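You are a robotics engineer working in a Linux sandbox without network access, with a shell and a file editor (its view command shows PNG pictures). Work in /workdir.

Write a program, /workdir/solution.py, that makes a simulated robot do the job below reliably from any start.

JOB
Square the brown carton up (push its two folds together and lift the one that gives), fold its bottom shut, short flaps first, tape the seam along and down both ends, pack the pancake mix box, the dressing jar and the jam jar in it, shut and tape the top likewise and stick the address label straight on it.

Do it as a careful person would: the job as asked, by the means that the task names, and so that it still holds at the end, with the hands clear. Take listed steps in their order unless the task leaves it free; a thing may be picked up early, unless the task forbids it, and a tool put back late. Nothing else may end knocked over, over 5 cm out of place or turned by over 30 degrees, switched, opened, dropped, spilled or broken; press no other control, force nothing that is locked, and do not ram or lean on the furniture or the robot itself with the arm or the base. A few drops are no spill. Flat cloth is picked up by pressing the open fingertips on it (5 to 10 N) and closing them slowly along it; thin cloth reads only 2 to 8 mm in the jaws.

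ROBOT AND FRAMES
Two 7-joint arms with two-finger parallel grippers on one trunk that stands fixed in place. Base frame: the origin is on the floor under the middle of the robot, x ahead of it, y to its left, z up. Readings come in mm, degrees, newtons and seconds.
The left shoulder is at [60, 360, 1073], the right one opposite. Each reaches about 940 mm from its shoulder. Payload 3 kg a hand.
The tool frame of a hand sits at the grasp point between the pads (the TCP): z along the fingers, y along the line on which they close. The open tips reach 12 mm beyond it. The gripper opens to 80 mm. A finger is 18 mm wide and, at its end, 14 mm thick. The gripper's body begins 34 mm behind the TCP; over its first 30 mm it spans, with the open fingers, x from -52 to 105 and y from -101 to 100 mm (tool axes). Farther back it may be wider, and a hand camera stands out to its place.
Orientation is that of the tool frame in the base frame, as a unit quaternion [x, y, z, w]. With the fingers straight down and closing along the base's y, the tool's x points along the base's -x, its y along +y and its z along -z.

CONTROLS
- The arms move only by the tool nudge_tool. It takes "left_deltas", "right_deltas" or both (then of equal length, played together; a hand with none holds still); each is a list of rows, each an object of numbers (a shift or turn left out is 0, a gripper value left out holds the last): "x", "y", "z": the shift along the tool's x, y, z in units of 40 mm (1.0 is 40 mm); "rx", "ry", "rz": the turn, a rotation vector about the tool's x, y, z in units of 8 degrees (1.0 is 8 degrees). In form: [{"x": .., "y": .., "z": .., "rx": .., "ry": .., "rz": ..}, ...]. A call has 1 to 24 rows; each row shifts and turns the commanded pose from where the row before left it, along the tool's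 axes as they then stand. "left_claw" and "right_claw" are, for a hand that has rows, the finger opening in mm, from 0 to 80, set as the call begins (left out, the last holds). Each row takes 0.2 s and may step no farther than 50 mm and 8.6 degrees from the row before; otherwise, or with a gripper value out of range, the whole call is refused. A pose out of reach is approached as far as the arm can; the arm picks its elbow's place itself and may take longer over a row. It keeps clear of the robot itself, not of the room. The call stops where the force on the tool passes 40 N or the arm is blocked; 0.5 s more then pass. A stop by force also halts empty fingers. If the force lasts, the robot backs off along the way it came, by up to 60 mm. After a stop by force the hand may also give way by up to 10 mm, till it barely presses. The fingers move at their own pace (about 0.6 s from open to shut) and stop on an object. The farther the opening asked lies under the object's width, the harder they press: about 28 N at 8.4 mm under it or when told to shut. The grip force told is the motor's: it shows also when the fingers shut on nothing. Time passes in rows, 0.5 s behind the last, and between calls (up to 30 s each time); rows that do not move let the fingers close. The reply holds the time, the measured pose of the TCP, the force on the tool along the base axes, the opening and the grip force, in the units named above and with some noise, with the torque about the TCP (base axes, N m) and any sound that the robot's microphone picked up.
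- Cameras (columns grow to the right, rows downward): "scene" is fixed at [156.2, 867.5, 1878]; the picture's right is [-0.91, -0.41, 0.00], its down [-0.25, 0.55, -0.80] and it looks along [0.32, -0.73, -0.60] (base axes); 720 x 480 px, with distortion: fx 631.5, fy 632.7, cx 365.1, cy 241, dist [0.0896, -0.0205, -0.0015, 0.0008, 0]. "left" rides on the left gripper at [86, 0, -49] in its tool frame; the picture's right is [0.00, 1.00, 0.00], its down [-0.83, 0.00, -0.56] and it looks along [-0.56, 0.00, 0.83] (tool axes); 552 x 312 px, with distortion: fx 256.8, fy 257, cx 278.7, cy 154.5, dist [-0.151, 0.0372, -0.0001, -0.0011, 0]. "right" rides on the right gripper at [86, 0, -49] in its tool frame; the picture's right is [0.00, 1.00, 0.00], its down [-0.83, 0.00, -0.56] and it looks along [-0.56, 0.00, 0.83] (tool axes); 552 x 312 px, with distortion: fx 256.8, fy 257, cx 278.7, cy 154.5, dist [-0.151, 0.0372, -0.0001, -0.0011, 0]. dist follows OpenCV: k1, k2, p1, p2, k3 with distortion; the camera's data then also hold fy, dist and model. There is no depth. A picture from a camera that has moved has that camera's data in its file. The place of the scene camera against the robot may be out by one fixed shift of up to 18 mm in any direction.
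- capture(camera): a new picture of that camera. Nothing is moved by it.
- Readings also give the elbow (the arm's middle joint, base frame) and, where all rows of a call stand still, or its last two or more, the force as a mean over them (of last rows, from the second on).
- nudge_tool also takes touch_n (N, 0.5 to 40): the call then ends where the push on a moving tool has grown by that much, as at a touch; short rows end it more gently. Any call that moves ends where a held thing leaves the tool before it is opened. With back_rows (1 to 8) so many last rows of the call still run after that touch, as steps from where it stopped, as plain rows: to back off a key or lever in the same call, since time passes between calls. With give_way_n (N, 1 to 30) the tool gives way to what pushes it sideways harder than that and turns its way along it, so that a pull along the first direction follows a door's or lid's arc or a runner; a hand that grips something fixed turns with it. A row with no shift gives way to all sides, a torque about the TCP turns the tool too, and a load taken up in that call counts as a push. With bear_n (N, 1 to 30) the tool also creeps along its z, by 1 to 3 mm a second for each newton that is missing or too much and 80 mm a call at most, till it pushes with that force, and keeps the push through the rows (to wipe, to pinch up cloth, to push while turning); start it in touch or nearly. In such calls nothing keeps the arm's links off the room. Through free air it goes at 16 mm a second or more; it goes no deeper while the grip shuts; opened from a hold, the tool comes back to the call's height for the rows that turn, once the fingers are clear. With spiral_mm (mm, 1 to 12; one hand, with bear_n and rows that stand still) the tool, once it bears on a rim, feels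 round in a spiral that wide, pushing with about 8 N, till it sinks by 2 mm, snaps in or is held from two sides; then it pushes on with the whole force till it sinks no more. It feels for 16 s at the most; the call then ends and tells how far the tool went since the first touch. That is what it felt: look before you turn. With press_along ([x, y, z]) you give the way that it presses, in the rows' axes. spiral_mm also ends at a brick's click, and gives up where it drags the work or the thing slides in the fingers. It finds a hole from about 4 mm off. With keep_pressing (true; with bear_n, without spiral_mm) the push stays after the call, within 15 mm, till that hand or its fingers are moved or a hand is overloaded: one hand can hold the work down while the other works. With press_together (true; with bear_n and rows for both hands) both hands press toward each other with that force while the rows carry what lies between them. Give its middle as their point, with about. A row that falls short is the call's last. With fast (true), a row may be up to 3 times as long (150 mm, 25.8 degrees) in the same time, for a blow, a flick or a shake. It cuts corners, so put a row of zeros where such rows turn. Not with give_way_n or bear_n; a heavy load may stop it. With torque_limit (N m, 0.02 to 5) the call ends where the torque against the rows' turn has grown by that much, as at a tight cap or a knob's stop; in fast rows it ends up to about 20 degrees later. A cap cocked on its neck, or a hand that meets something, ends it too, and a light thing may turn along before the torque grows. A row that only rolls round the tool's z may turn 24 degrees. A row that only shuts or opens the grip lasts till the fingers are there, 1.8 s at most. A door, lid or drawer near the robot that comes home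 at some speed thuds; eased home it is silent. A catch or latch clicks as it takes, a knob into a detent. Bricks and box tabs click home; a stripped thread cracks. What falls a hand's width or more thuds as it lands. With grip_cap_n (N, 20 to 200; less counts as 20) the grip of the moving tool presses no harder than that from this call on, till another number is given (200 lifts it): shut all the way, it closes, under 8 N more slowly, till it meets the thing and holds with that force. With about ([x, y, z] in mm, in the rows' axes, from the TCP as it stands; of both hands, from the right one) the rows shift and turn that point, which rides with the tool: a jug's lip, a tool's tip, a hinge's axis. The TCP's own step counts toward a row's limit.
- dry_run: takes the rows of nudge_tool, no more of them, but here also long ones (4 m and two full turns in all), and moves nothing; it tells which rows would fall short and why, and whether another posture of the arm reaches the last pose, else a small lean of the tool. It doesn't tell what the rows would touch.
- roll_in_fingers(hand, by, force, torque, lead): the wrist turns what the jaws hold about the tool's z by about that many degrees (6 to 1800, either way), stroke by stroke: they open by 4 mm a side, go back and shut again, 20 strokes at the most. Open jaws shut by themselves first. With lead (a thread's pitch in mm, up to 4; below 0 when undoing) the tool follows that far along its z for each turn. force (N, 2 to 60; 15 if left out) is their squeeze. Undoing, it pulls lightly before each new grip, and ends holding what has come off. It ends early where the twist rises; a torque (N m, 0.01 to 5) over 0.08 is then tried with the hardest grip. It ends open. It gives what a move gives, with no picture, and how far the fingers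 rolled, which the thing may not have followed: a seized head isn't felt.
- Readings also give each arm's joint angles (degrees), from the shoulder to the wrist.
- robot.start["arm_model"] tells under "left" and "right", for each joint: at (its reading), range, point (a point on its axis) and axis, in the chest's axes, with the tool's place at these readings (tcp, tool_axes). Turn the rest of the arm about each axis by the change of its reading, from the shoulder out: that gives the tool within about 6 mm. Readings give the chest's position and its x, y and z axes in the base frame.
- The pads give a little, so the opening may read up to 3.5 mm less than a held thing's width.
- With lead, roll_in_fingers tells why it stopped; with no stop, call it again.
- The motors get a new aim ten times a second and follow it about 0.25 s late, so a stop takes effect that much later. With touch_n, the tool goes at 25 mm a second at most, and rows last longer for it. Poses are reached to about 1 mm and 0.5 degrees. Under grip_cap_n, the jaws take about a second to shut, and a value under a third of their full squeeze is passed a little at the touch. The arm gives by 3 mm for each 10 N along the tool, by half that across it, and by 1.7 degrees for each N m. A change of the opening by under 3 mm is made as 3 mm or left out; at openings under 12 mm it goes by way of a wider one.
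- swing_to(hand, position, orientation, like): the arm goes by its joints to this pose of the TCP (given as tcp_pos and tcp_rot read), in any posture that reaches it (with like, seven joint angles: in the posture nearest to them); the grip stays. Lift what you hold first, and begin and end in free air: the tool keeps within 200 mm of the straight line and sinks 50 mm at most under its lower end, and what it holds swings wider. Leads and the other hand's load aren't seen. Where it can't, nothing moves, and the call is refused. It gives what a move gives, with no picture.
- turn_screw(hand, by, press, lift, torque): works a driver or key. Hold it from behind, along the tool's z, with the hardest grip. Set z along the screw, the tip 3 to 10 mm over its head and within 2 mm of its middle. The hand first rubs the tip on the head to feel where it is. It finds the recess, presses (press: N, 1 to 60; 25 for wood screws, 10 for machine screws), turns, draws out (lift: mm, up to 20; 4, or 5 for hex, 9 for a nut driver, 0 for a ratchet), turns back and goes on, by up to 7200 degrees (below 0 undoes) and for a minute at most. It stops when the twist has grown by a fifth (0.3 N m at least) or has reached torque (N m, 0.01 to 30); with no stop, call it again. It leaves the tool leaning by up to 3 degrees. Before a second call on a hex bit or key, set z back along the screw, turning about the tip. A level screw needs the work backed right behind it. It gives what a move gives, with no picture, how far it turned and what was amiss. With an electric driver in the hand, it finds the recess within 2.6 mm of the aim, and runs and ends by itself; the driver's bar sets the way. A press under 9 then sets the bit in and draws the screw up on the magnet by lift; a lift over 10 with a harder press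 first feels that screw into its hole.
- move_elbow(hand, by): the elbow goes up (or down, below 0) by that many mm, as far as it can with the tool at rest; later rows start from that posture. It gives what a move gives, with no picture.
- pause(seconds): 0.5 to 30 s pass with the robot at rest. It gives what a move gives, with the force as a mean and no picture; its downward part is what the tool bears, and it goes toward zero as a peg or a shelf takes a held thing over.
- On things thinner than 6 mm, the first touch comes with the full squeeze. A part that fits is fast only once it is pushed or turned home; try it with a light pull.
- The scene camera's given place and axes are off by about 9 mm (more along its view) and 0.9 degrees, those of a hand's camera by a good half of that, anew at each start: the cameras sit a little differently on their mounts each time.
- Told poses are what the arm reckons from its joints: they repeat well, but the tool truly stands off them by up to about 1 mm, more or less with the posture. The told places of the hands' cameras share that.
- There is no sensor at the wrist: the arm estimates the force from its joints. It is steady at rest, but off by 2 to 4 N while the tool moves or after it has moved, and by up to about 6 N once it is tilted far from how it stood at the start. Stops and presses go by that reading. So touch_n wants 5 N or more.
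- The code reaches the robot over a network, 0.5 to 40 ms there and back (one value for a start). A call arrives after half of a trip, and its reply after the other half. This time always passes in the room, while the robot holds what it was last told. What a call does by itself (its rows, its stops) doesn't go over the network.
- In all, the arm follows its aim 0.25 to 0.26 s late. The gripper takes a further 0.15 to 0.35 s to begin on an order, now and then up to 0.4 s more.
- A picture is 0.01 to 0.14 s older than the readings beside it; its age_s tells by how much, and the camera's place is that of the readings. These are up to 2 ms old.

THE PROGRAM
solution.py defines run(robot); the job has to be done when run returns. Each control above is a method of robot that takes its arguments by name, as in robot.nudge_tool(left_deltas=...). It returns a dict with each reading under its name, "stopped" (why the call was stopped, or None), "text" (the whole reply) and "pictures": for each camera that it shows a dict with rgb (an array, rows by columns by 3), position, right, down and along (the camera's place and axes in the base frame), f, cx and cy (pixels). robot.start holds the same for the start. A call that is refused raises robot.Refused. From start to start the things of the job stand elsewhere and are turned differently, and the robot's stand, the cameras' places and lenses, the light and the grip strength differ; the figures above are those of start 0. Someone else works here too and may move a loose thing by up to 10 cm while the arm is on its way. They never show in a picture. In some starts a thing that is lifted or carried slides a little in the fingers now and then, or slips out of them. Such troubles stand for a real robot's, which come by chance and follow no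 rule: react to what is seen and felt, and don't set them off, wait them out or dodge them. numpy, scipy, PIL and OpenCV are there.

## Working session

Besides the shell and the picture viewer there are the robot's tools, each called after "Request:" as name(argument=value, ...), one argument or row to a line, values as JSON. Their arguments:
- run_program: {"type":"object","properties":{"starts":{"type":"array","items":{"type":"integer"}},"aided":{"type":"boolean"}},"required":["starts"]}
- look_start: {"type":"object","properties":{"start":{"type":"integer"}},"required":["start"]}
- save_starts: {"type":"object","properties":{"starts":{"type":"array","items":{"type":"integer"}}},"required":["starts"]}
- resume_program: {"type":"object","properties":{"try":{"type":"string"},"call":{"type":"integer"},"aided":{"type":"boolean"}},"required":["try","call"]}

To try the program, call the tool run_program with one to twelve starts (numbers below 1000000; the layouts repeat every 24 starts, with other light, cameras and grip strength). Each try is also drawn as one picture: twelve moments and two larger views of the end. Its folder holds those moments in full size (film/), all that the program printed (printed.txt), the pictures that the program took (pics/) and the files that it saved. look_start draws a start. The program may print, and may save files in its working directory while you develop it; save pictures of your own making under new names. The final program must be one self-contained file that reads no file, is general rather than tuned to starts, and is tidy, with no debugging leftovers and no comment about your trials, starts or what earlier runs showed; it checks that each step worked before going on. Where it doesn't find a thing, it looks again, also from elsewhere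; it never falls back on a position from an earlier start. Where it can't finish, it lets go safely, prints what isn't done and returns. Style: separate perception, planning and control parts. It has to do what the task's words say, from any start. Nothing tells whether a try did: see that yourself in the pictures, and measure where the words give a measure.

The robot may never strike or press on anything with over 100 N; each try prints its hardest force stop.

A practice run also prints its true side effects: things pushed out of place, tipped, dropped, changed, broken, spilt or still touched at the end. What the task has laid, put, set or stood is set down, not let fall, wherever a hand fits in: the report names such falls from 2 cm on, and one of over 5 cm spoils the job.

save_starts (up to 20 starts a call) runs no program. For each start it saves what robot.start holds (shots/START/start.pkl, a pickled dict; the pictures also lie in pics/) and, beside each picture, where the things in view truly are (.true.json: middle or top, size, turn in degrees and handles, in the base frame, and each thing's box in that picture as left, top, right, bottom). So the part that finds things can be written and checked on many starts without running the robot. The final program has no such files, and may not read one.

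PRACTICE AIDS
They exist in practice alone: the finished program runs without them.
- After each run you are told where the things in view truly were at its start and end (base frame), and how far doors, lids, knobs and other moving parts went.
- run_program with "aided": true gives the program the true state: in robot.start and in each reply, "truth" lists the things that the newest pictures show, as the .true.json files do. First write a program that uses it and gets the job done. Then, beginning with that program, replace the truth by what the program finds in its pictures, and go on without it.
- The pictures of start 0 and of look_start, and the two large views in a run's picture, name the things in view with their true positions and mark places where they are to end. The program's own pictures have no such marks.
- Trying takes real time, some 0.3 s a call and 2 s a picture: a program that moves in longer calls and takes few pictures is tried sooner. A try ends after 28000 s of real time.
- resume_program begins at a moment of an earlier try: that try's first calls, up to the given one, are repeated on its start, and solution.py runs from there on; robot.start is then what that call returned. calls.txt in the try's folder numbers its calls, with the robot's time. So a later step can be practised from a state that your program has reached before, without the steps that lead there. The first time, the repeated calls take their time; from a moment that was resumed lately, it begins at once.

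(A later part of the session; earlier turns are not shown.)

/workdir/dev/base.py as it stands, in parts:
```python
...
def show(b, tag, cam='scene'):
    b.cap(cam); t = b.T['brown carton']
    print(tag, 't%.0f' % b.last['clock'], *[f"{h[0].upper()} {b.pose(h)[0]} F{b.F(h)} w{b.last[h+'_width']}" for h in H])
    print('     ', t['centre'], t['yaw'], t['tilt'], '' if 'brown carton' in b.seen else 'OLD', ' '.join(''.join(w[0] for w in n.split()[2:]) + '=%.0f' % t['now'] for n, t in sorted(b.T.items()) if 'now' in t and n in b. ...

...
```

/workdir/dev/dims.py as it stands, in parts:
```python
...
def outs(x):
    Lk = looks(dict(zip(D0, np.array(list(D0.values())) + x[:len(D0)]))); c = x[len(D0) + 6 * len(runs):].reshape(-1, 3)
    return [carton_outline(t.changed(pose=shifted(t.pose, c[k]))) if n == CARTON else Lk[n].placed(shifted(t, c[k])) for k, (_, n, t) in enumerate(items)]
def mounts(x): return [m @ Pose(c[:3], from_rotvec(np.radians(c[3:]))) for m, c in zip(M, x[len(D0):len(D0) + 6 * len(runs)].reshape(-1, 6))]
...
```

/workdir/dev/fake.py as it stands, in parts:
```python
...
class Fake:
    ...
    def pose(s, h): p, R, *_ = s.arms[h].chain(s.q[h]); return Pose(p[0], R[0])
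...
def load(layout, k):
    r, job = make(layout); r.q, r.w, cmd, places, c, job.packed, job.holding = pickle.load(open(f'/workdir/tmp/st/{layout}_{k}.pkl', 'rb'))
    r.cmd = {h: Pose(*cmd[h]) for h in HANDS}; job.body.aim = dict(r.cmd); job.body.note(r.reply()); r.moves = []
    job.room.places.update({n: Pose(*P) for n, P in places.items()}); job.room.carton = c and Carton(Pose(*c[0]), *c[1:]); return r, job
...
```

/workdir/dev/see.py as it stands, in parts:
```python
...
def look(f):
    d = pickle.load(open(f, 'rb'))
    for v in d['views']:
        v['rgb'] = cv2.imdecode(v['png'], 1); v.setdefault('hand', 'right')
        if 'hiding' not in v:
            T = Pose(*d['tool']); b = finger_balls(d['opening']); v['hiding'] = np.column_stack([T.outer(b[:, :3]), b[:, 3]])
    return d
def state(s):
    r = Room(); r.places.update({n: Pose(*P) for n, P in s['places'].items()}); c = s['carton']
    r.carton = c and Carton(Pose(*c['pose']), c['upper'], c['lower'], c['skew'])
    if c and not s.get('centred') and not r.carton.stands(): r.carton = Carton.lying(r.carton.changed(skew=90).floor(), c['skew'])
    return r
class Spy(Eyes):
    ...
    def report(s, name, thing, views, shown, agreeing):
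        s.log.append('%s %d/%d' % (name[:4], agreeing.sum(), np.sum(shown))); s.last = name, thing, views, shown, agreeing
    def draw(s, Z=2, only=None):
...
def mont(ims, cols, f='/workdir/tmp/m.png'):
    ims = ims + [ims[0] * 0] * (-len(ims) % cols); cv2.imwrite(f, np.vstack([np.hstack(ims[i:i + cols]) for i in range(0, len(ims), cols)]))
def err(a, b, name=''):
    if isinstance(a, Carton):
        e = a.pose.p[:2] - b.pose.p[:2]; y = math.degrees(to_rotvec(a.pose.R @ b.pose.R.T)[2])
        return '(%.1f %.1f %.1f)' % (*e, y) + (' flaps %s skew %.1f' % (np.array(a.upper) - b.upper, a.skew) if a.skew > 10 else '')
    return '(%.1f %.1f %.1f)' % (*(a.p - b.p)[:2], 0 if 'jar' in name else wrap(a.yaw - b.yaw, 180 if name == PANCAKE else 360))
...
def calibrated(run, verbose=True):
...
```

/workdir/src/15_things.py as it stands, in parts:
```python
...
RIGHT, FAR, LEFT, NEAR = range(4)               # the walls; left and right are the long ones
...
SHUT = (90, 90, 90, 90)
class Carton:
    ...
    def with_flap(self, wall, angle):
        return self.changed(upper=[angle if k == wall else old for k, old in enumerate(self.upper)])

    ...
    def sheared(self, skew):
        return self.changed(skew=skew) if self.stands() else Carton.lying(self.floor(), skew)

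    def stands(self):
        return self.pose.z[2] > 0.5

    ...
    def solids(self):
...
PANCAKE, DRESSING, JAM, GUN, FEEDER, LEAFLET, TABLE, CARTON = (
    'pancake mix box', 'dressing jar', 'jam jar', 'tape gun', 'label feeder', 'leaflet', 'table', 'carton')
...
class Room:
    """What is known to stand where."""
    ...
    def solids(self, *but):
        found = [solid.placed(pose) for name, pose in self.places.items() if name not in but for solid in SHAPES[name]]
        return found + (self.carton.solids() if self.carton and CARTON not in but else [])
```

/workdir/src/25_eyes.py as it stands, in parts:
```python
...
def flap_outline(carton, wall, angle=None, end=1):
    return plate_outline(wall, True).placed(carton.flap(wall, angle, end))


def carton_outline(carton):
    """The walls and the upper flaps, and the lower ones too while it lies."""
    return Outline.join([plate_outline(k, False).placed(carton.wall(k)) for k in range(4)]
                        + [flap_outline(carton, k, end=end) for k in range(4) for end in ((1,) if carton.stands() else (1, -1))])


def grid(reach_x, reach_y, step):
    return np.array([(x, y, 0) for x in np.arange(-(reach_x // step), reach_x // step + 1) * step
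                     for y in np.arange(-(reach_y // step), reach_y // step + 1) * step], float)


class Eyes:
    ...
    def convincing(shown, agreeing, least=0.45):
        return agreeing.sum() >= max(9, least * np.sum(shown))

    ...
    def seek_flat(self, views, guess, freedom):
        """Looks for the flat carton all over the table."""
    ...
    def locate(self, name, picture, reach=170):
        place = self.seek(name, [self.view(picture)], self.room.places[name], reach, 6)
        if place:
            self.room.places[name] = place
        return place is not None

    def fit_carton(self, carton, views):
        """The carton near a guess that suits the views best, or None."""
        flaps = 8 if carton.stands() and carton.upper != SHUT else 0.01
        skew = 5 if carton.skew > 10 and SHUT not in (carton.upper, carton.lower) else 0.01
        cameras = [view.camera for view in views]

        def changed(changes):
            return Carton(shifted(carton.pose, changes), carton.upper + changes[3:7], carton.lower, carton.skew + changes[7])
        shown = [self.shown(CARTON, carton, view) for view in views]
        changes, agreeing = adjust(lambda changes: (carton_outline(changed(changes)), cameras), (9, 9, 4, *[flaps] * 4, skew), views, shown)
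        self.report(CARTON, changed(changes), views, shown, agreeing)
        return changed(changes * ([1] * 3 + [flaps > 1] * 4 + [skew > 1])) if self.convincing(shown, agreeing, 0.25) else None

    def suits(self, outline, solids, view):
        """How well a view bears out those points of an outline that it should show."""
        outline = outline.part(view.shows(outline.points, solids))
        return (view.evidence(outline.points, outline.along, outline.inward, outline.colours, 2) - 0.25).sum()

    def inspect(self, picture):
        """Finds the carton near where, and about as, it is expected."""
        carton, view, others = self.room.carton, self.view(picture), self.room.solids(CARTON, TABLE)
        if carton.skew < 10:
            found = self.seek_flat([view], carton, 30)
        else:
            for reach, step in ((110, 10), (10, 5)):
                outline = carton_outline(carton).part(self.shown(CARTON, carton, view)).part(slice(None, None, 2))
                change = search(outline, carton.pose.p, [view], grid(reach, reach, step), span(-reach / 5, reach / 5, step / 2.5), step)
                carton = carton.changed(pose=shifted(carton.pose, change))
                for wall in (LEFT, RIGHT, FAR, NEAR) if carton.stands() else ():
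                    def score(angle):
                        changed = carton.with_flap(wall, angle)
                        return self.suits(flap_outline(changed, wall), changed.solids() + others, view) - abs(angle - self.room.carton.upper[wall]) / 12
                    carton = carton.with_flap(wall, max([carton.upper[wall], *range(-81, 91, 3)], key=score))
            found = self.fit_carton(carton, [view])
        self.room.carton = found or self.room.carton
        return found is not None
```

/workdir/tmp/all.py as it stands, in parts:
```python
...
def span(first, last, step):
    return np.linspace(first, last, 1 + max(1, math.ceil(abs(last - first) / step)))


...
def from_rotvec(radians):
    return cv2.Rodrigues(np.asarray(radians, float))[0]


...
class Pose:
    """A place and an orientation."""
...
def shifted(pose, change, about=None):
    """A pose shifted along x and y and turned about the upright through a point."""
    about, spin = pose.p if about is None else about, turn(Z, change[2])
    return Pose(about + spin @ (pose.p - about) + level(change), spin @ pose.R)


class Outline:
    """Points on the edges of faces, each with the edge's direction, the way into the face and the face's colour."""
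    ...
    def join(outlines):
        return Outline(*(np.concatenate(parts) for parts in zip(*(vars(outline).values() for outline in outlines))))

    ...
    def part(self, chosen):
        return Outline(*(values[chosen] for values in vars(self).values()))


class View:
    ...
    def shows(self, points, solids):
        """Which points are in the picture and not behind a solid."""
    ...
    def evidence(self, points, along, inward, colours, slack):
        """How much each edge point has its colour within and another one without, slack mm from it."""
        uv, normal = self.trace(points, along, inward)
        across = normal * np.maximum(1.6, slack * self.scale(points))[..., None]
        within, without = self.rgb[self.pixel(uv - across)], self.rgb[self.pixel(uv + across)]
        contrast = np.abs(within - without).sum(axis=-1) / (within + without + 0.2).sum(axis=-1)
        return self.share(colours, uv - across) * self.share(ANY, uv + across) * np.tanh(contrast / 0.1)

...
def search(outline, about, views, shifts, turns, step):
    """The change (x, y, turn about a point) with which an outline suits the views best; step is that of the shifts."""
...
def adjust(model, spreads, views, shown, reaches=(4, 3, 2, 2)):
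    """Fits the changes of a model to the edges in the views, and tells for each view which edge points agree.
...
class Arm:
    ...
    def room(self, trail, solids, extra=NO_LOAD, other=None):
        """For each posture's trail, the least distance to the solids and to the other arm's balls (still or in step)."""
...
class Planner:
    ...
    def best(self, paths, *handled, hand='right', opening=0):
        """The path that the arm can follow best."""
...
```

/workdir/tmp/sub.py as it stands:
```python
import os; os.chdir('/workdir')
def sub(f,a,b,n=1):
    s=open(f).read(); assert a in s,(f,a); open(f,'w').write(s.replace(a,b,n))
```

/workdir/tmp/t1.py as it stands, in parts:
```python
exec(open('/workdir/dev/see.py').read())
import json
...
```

View /workdir/tmp/m.png

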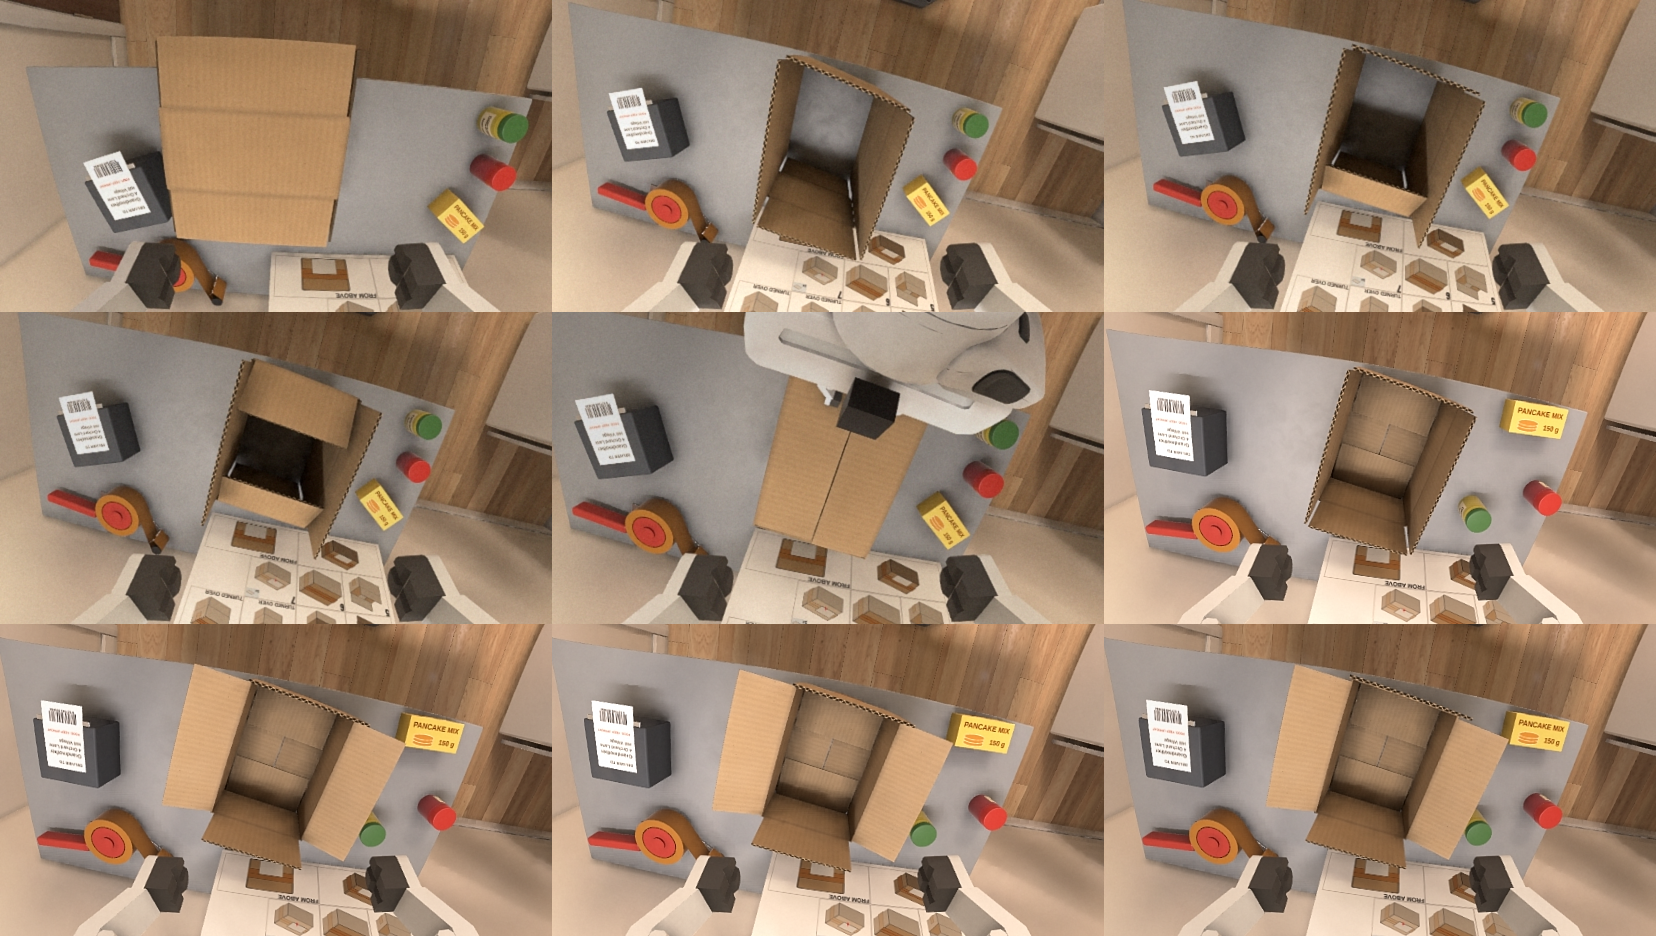

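```bash
cd /workdir; python3 - <<'E'
exec(open('/workdir/tmp/sub.py').read())
f='src/25_eyes.py'
s=open(f).read(); i=s.index("    def fit_carton(")
s=s[:i]+'''    def fit_carton(self, carton, views):
        """The carton near a guess that suits the views best, or None."""
        flaps, skew = carton.stands() and carton.upper != SHUT, carton.skew > 10 and SHUT not in (carton.upper, carton.lower)
        cameras = [view.camera for view in views]

        def changed(changes):
            moved = carton.changed(pose=shifted(carton.pose, changes), upper=carton.upper + changes[3:7] * flaps)
            return moved.sheared(carton.skew + changes[7] * skew)
        shown = [self.shown(CARTON, carton, view) for view in views]
        changes, agreeing = adjust(lambda changes: (carton_outline(changed(changes)), cameras), (9, 9, 4, 6, 6, 6, 6, 5), views, shown)
        self.report(CARTON, changed(changes), views, shown, agreeing)
        return changed(changes) if self.convincing(shown, agreeing, 0.25) else None

    def suits(self, outline, carton, view):
        """How well a view bears out those points of a carton's outline that it should show."""
        outline = outline.part(view.shows(outline.points, carton.solids() + self.room.solids(CARTON, TABLE)))
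        return (view.evidence(outline.points, outline.along, outline.inward, outline.colours, 2) - 0.25).sum()

    def seek_carton(self, carton, view, reach, step):
        """The place within reach, and then the angles of the flaps, that suit a view best."""
        outline = carton_outline(carton).part(self.shown(CARTON, carton, view)).part(slice(None, None, 2))
        change = search(outline, carton.pose.p, [view], grid(reach, reach, step), span(-reach / 5, reach / 5, step / 2.5), step)
        carton = carton.changed(pose=shifted(carton.pose, change))
        for wall in (LEFT, RIGHT, FAR, NEAR) if carton.stands() and carton.upper != SHUT else ():
            def score(angle):
                changed = carton.with_flap(wall, angle)
                return self.suits(flap_outline(changed, wall), changed, view) - abs(angle - self.room.carton.upper[wall]) / 12
            carton = carton.with_flap(wall, max([carton.upper[wall], *range(-81, 91, 3)], key=score))
        return carton

    def inspect(self, picture):
        """Finds the carton near where, and about as, it is expected."""
        carton, view = self.room.carton, self.view(picture)
        if carton.skew < 10:
            found = self.seek_flat([view], carton, 30)
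        else:
            shears = (0, -8, 8, -16, 16) if SHUT not in (carton.upper, carton.lower) else (0,)
            guesses = [self.seek_carton(carton.sheared(carton.skew + by), view, 110, 10) for by in shears]
            guess = max(guesses, key=lambda guess: self.suits(carton_outline(guess), guess, view) - abs(guess.skew - carton.skew) / 3)
            found = self.fit_carton(self.seek_carton(guess, view, 10, 5), [view])
        self.room.carton = found or self.room.carton
        return found is not None
'''
open(f,'w').write(s)
E
cat > tmp/t.py <<'E'
exec(open('/workdir/dev/see.py').read())
E={L:calibrated('/workdir/runs/065_start%d'%L) for L in (19,)}
ims=[]
replay(E[19],sorted(glob.glob('/workdir/runs/06[567]_start19/look*.pkl')),ims)
mont(ims[-6:],2)
E
cat >> dev/see.py <<'E'
def replay(e,files,ims=None,kinds=('locate','inspect')):
    for f in files:
        d=look(f)
        if d['kind'] not in kinds: continue
        e.room=state(d['prior']); tr=state(d['after']); t=time.time(); e.log=[]
        for r in (e.room,tr): r.places[TABLE]=Pose((792,-331,740))
        if d['kind']=='locate':
            ok=e.locate(d['name'],d['views'][0]); out=err(e.room.places[d['name']],tr.places[d['name']],d['name'])
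        else: ok=e.inspect(d['views'][0]); out=err(e.room.carton,tr.carton)
        print(f[14:17],f[-7:-4],d['views'][0]['hand'][0],'' if ok else 'MISS',*e.log,out,'%.1fs'%(time.time()-t))
        if ims is not None and d['kind']=='inspect': ims+=e.draw(1.5)
E
python3 tmp/t.py
```

```text
065_start19 True tabl 62/128 leaf 68/103 labe 65/84 tape 128/168 panc 38/72 dres 19/34 jam  18/31 cart 495/821
   tabl(-8.3 4.6 0.4) leaf(-8.3 -3.1 0.2) labe(-8.0 1.7 0.6) tape(-2.9 6.6 -1.0) panc(-10.1 1.7 0.3) dres(-6.6 -1.3 0.0) jam (-6.7 -0.0 0.0) (-5.2 1.2 0.5)
   tabl(-0.2 -0.7 -0.1) leaf(-0.1 -1.7 -0.1) labe(-2.0 -0.5 -0.2) tape(-0.9 -1.1 -0.2) panc(-0.1 -1.5 0.1) dres(-0.8 -1.3 0.0) jam (-0.4 -1.4 0.0) (-0.8 -2.3 0.1)
   mount [-1.5 -1.2  9.5] [-0.74, -0.46, -0.15] all 2238/2670 cpu 11.0 1.7
065 003 r  cart 250/300 (-1.2 -2.4 0.0) 0.4s
065 004 r  jam  17/17 (-0.8 -1.4 0.0) 0.1s
065 005 r  jam  19/19 (-0.5 -1.1 0.0) 0.1s
065 006 r  dres 17/17 (-0.7 -1.0 0.0) 0.1s
065 007 r  dres 18/18 (-0.7 -1.1 0.0) 0.1s
065 008 r  cart 227/305 (-2.9 -2.1 -0.6) 0.3s
065 009 r  cart 197/237 (-2.4 7.2 -0.2) flaps [0 0 0 0] skew 73.6 3.6s
066 001 r  cart 169/211 (-1.7 -38.9 0.2) flaps [0 0 0 0] skew 106.9 3.5s
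066 002 r  cart 259/347 (-0.9 -1.7 -0.2) flaps [ 0.3 -1.5 -0.1 -0.2] skew 80.8 10.3s
066 003 r  cart 194/311 (1.8 0.4 0.1) flaps [-1.   2.5  1.1 -1.1] skew 89.3 9.2s
066 004 r  cart 218/298 (-0.0 -0.4 -0.2) flaps [-0.7  1.6  0.7 -0.6] skew 88.2 10.1s
066 005 r  cart 103/104 (-0.7 -0.9 -0.0) flaps [-0.3  0.  -0.3  0. ] skew 90.0 0.5s
067 001 r  tape 84/86 (14.3 1.4 -2.3) 3.2s
```

View /workdir/tmp/m.png

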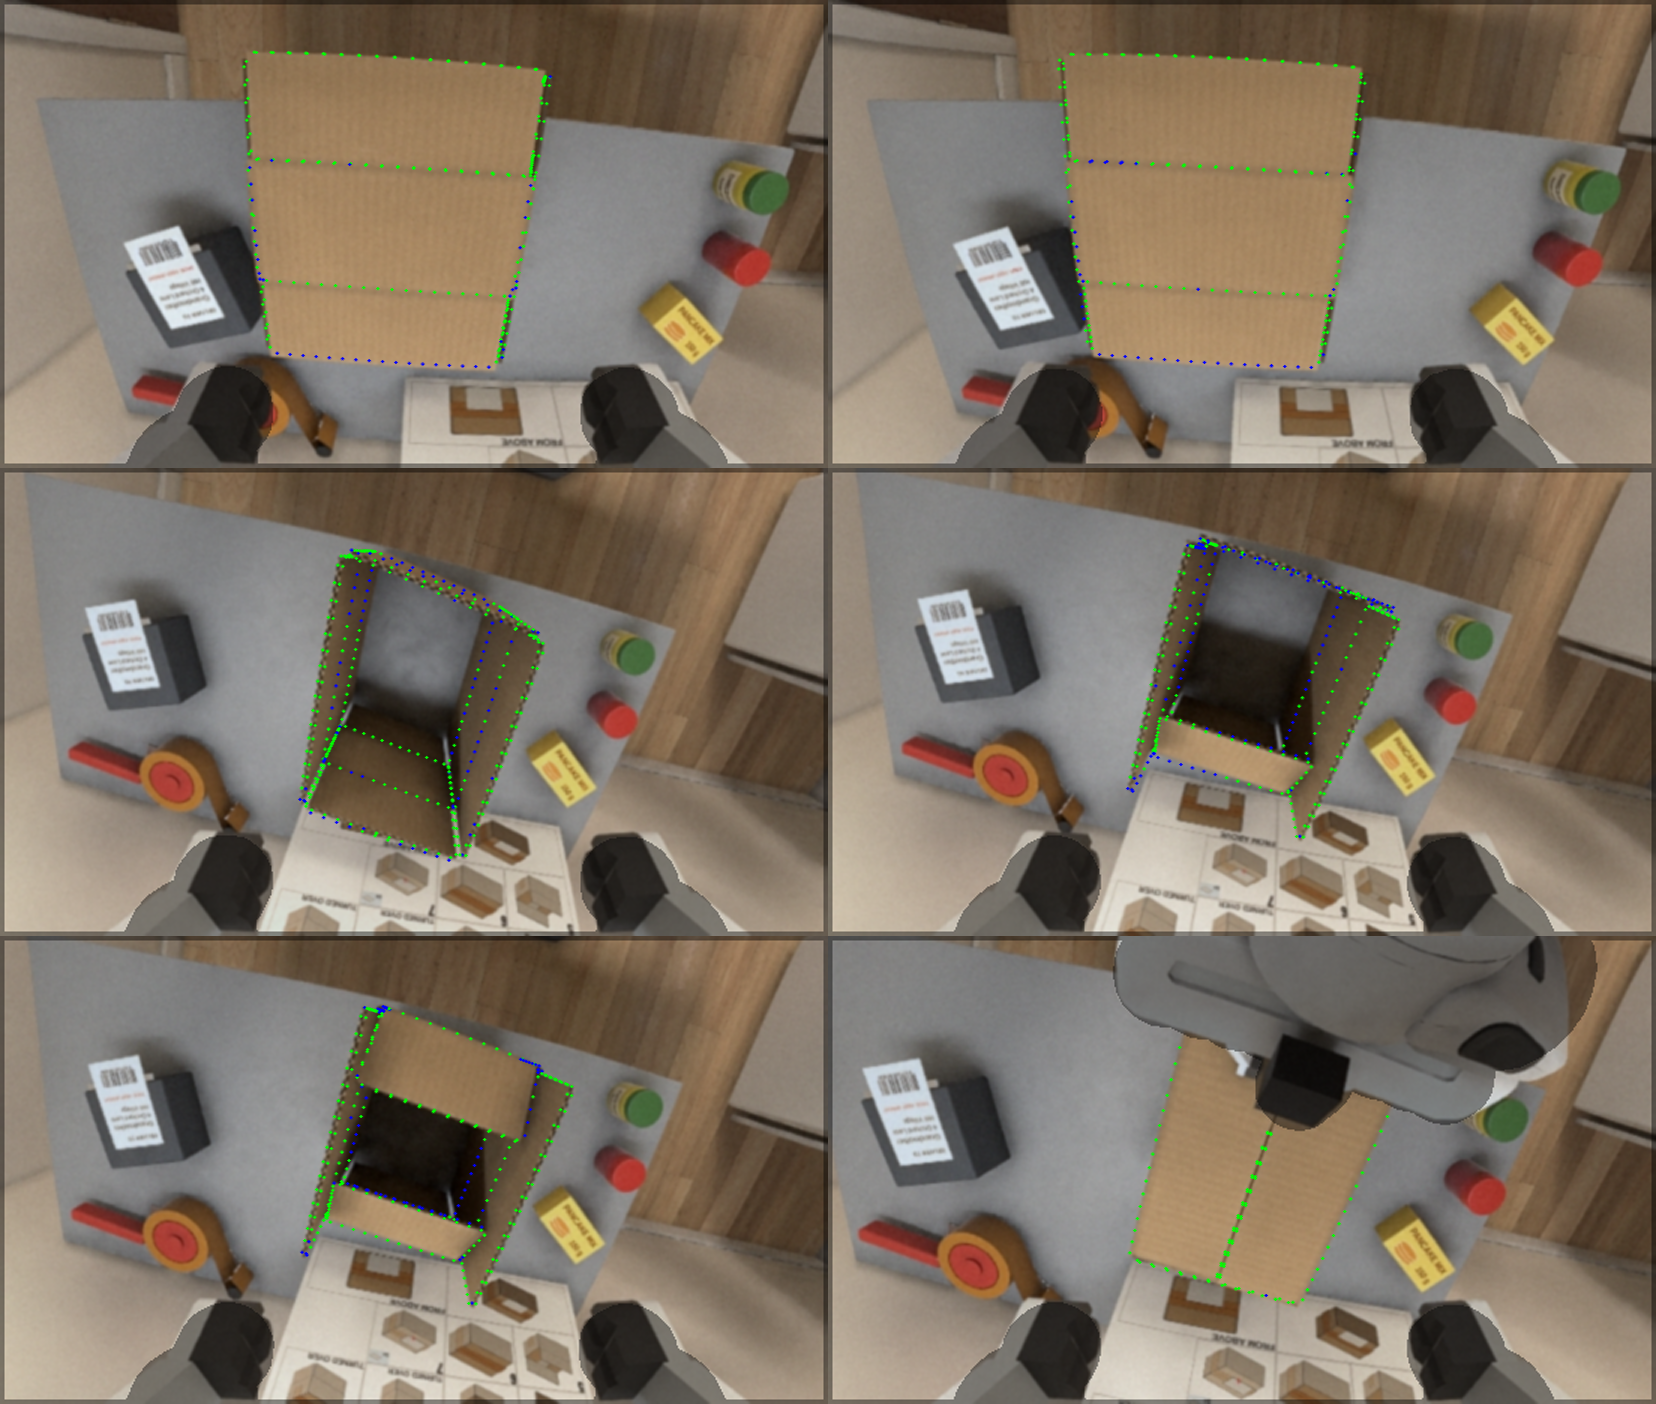

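```bash
cd /workdir; python3 - <<'E'
exec(open('/workdir/tmp/sub.py').read())
f='src/25_eyes.py'
sub(f,"""        for wall in (LEFT, RIGHT, FAR, NEAR) if carton.stands() and carton.upper != SHUT else ():
""","""        walls, angles = ((LEFT, RIGHT), range(0, 61, 4)) if carton.upper == SHUT else ((LEFT, RIGHT, FAR, NEAR), range(-81, 91, 3))
        for wall in walls if carton.stands() else ():
""")
sub(f,"max([carton.upper[wall], *range(-81, 91, 3)], key=score)","max([carton.upper[wall], *angles], key=score)")
sub(f,"if SHUT not in (carton.upper, carton.lower) else (0,)","if max(carton.upper + carton.lower) < 20 else (0,)")
E
cat > tmp/t.py <<'E'
exec(open('/workdir/dev/see.py').read())
e=Spy(Room()); D=[look(f) for f in sorted(glob.glob('/workdir/runs/0[56]*_start11/look*.pkl'))]
# mount from truth
D=[d for d in D if d['views'][0]['hand']=='right']
views=[];outs=[];shown=[]
for d in D[::3]:
    e.room=state(d['after']); e.room.places[TABLE]=Pose((792,-331,740)); v=e.view(d['views'][0]); views.append(v)
    th={n:e.room.places[n] for n in (TABLE,FEEDER,GUN) if n in e.room.places}; th[CARTON]=e.room.carton
    outs.append(Outline.join([e.outline(*i) for i in th.items()])); shown.append(np.concatenate([e.shown(n,t,v) for n,t in th.items()]))
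n=[len(s) for s in shown]; O=Outline.join(outs); S=np.zeros((len(views),sum(n)),bool)
for k,s in enumerate(shown): S[k,sum(n[:k]):sum(n[:k+1])]=s
M=lambda c:Pose(c[:3],from_rotvec(np.radians(c[3:])))
c,ag=adjust(lambda c:(O,[v.told@M(c) for v in views]),[5]*3+[.6]*3,views,S,(10,8,6,4,3,2,2)); print(c,ag.sum(),S.sum())
e.mounts['right']=M(c); pickle.dump(c,open('/workdir/tmp/mount11.pkl','wb'))
ims=[]
replay(e,sorted(glob.glob('/workdir/runs/0[56]*_start11/look*.pkl')),ims)
mont([cv2.resize(i,None,fx=.5,fy=.5,interpolation=cv2.INTER_AREA) for i in ims[:20]],4)
E
python3 tmp/t.py
```

```text
[ 1.8 -3.  -9.6 -0.1 -0.2  0. ] 4456 5001
052 001 r  cart 255/294 (-0.1 1.0 0.1) flaps [75.  -0.6  0.  -0.5] skew 90.0 2.8s
052 002 r  dres 16/16 (0.1 -0.1 0.0) 0.1s
052 003 r  dres 17/17 (0.6 1.2 0.0) 0.1s
052 004 r  cart 290/309 (0.1 -0.0 -0.0) flaps [-2.9 -0.4  2.9 -0.7] skew 90.0 2.9s
052 005 r  jam  16/16 (0.5 -0.1 0.0) 0.1s
052 006 r  jam  17/17 (0.9 -0.2 0.0) 0.1s
052 007 r  cart 312/361 (-0.1 -0.3 0.0) flaps [-1.3 -1.7 85.5 -0.5] skew 90.0 3.0s
053 001 r  cart 251/299 (-0.4 0.5 -0.0) flaps [ 0.2 -1.9  0.  -0.3] skew 90.0 2.7s
054 001 r  cart 262/313 (0.8 -1.2 0.4) flaps [ 0.7 -0.5 -0.7 -0.8] skew 90.0 2.9s
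054 002 r  cart 255/334 (3.5 0.4 0.0) flaps [70.6  2.7 -6.  -3. ] skew 90.0 2.9s
055 001 r  cart 263/313 (0.6 -1.2 0.4) flaps [ 0.6 -1.1 -0.7 -0.7] skew 90.0 2.9s
055 002 r  cart 276/334 (0.8 0.5 0.3) flaps [74.9  0.2 -0.6 -0.6] skew 90.0 2.8s
055 003 r  cart 284/308 (0.4 -0.1 0.2) flaps [-3.9  0.5 -1.  -0.7] skew 90.0 2.5s
055 004 r  cart 242/302 (1.2 0.5 0.2) flaps [75.2  0.5 -2.7  0. ] skew 90.0 2.9s
055 005 r  cart 270/333 (0.5 0.1 0.1) flaps [72.7  0.3 -0.1  0.1] skew 90.0 2.8s
055 006 r  panc 23/36 (0.0 -0.5 0.1) 0.2s
055 007 r  panc 36/36 (0.9 -0.5 0.0) 0.2s
057 001 r  cart 193/273 (-0.7 -1.7 -0.1) flaps [74.3 78.5 82.6  0. ] skew 90.0 2.5s
057 002 r  panc 30/36 (0.0 -0.6 0.3) 0.2s
057 003 r  panc 36/36 (0.8 -0.5 0.2) 0.2s
057 004 r  cart 235/342 (1.8 -1.5 0.3) flaps [73.8  1.6 83.2 -1.4] skew 90.0 3.0s
057 005 r  dres 17/17 (0.2 -0.2 0.0) 0.1s
057 006 r  dres 17/17 (0.7 1.2 0.0) 0.1s
057 007 r  cart 216/323 (1.7 1.2 -0.3) flaps [74.5  1.  88.4 -0.3] skew 90.0 2.9s
057 008 r  jam  16/16 (0.2 -0.0 0.0) 0.1s
057 009 r  jam  17/17 (0.8 -0.4 0.0) 0.1s
057 010 r  cart 251/333 (0.4 -1.1 0.2) flaps [74.1  0.5 83.7  0.3] skew 90.0 2.8s
057 011 r  cart 250/310 (0.2 -1.3 0.3) flaps [ 0.8 -2.  -0.6  0.1] skew 90.0 2.7s
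058 001 r  cart 230/326 (-0.2 -1.4 0.2) flaps [77.  -0.1 83.4  0.5] skew 90.0 2.7s
058 002 r  cart 292/346 (0.3 -0.4 0.3) flaps [-0.1 -1.5 -0.3  0.1] skew 90.0 2.7s
058 003 r  cart 235/280 (0.3 -0.6 0.3) flaps [-0.   1.2 -0.4 53.6] skew 90.0 2.6s
058 004 r  cart 247/280 (0.6 0.3 0.2) flaps [-0.9  1.2  0.5 -0.3] skew 90.0 2.4s
058 005 r  cart 229/297 (0.9 1.3 0.5) flaps [-1.1 -0.   1.3  3.5] skew 90.0 2.3s
060 001 r  cart 103/205 (52.9 -10.9 0.1) flaps [0.4 0.3 0.  0.3] skew 90.0 0.8s
060 002 r  tape 86/86 (-0.2 0.4 0.2) 2.6s
060 003 r  tape 86/86 (-0.3 0.5 0.2) 2.5s
061 001 r  tape 86/86 (-0.2 0.2 0.2) 2.6s
061 002 r  tape 86/86 (-0.3 0.2 0.2) 3.0s
061 003 r  tape 75/86 (-0.8 1.3 0.2) 2.0s
061 004 r  tape 60/86 (-0.2 0.3 0.1) 2.4s
061 005 r  tape 57/86 (0.1 -0.1 -0.0) 2.7s
061 006 r  tape 59/77 (1.2 -2.1 -0.5) 1.9s
061 007 r  tape 59/86 (-0.6 0.6 -0.4) 2.7s
061 008 r  tape 59/86 (-0.4 0.3 -0.4) 2.7s
061 009 r  tape 73/84 (-0.3 1.6 -0.4) 2.4s
061 010 r  tape 86/86 (0.4 -0.2 0.1) 3.3s
061 011 r  cart 95/191 (4.2 22.9 0.4) flaps [-0.2  0.1 -0.3  0.1] skew 90.0 0.9s
061 012 r  labe 42/42 (-0.1 0.6 0.1) 0.4s
061 013 r  labe 40/42 (1.1 2.5 0.2) 0.2s
```

View /workdir/tmp/m.png

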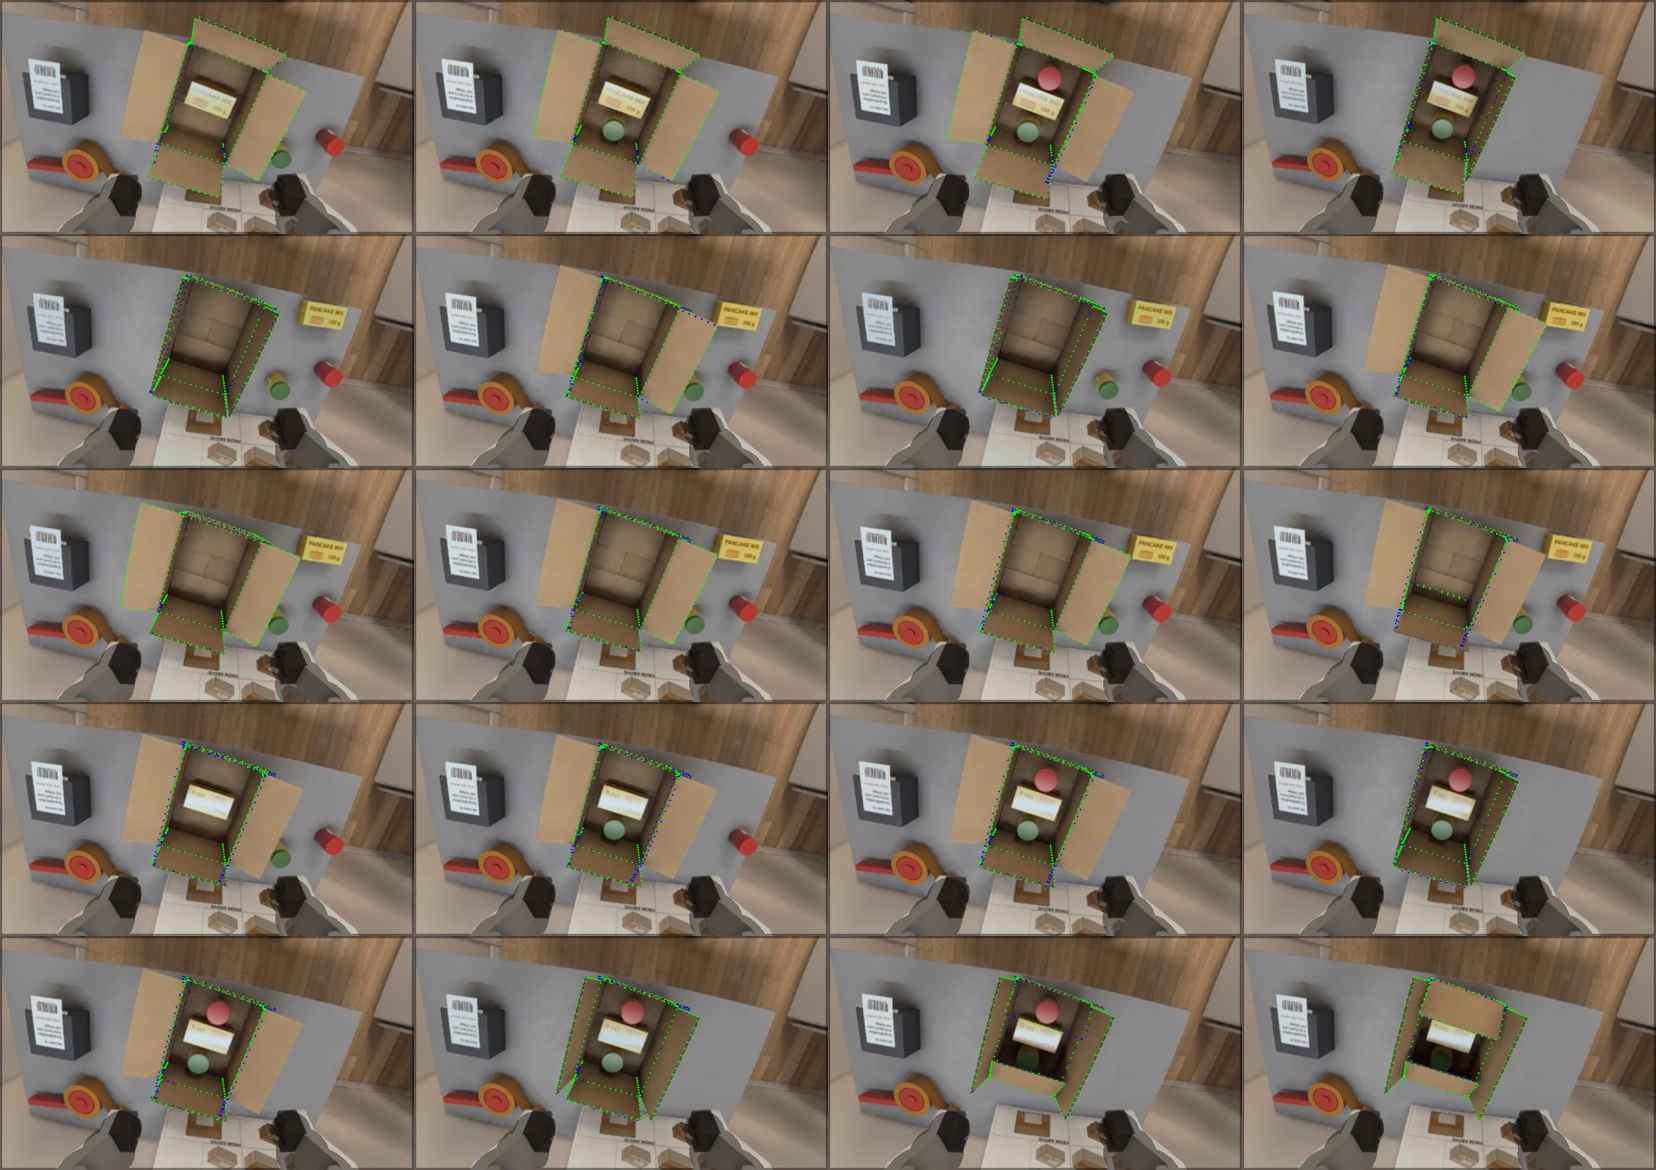

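```bash
cd /workdir; cat > tmp/t.py <<'E'
exec(open('/workdir/dev/see.py').read())
e=Spy(Room()); c=pickle.load(open('/workdir/tmp/mount11.pkl','rb'))
e.mounts['right']=Pose(c[:3],from_rotvec(np.radians(c[3:])))
ims=[]
replay(e,['/workdir/runs/060_start11/look001.pkl','/workdir/runs/061_start11/look011.pkl'],ims)
mont(ims,2)
E
python3 tmp/t.py; ls runs/061_start11 runs/062_start11 runs/064_start11; ls runs/064_start11/pics | tail -5
```

```text
060 001 r  cart 103/205 (52.9 -10.9 0.1) flaps [0.4 0.3 0.  0.3] skew 90.0 1.0s
061 011 r  cart 95/191 (4.2 22.9 0.4) flaps [-0.2  0.1 -0.3  0.1] skew 90.0 1.0s
runs/061_start11:
calls.txt
film
film.png
look001.pkl
look002.pkl
look003.pkl
look004.pkl
look005.pkl
look006.pkl
look007.pkl
look008.pkl
look009.pkl
look010.pkl
look011.pkl
look012.pkl
look013.pkl
pics
printed.txt
solution.py

runs/062_start11:
calls.txt
film
film.png
pics
printed.txt
solution.py

runs/064_start11:
calls.txt
film
film.png
pics
printed.txt
solution.py
929_scene.png
944_scene.json
944_scene.png
945_right.json
945_right.png
```

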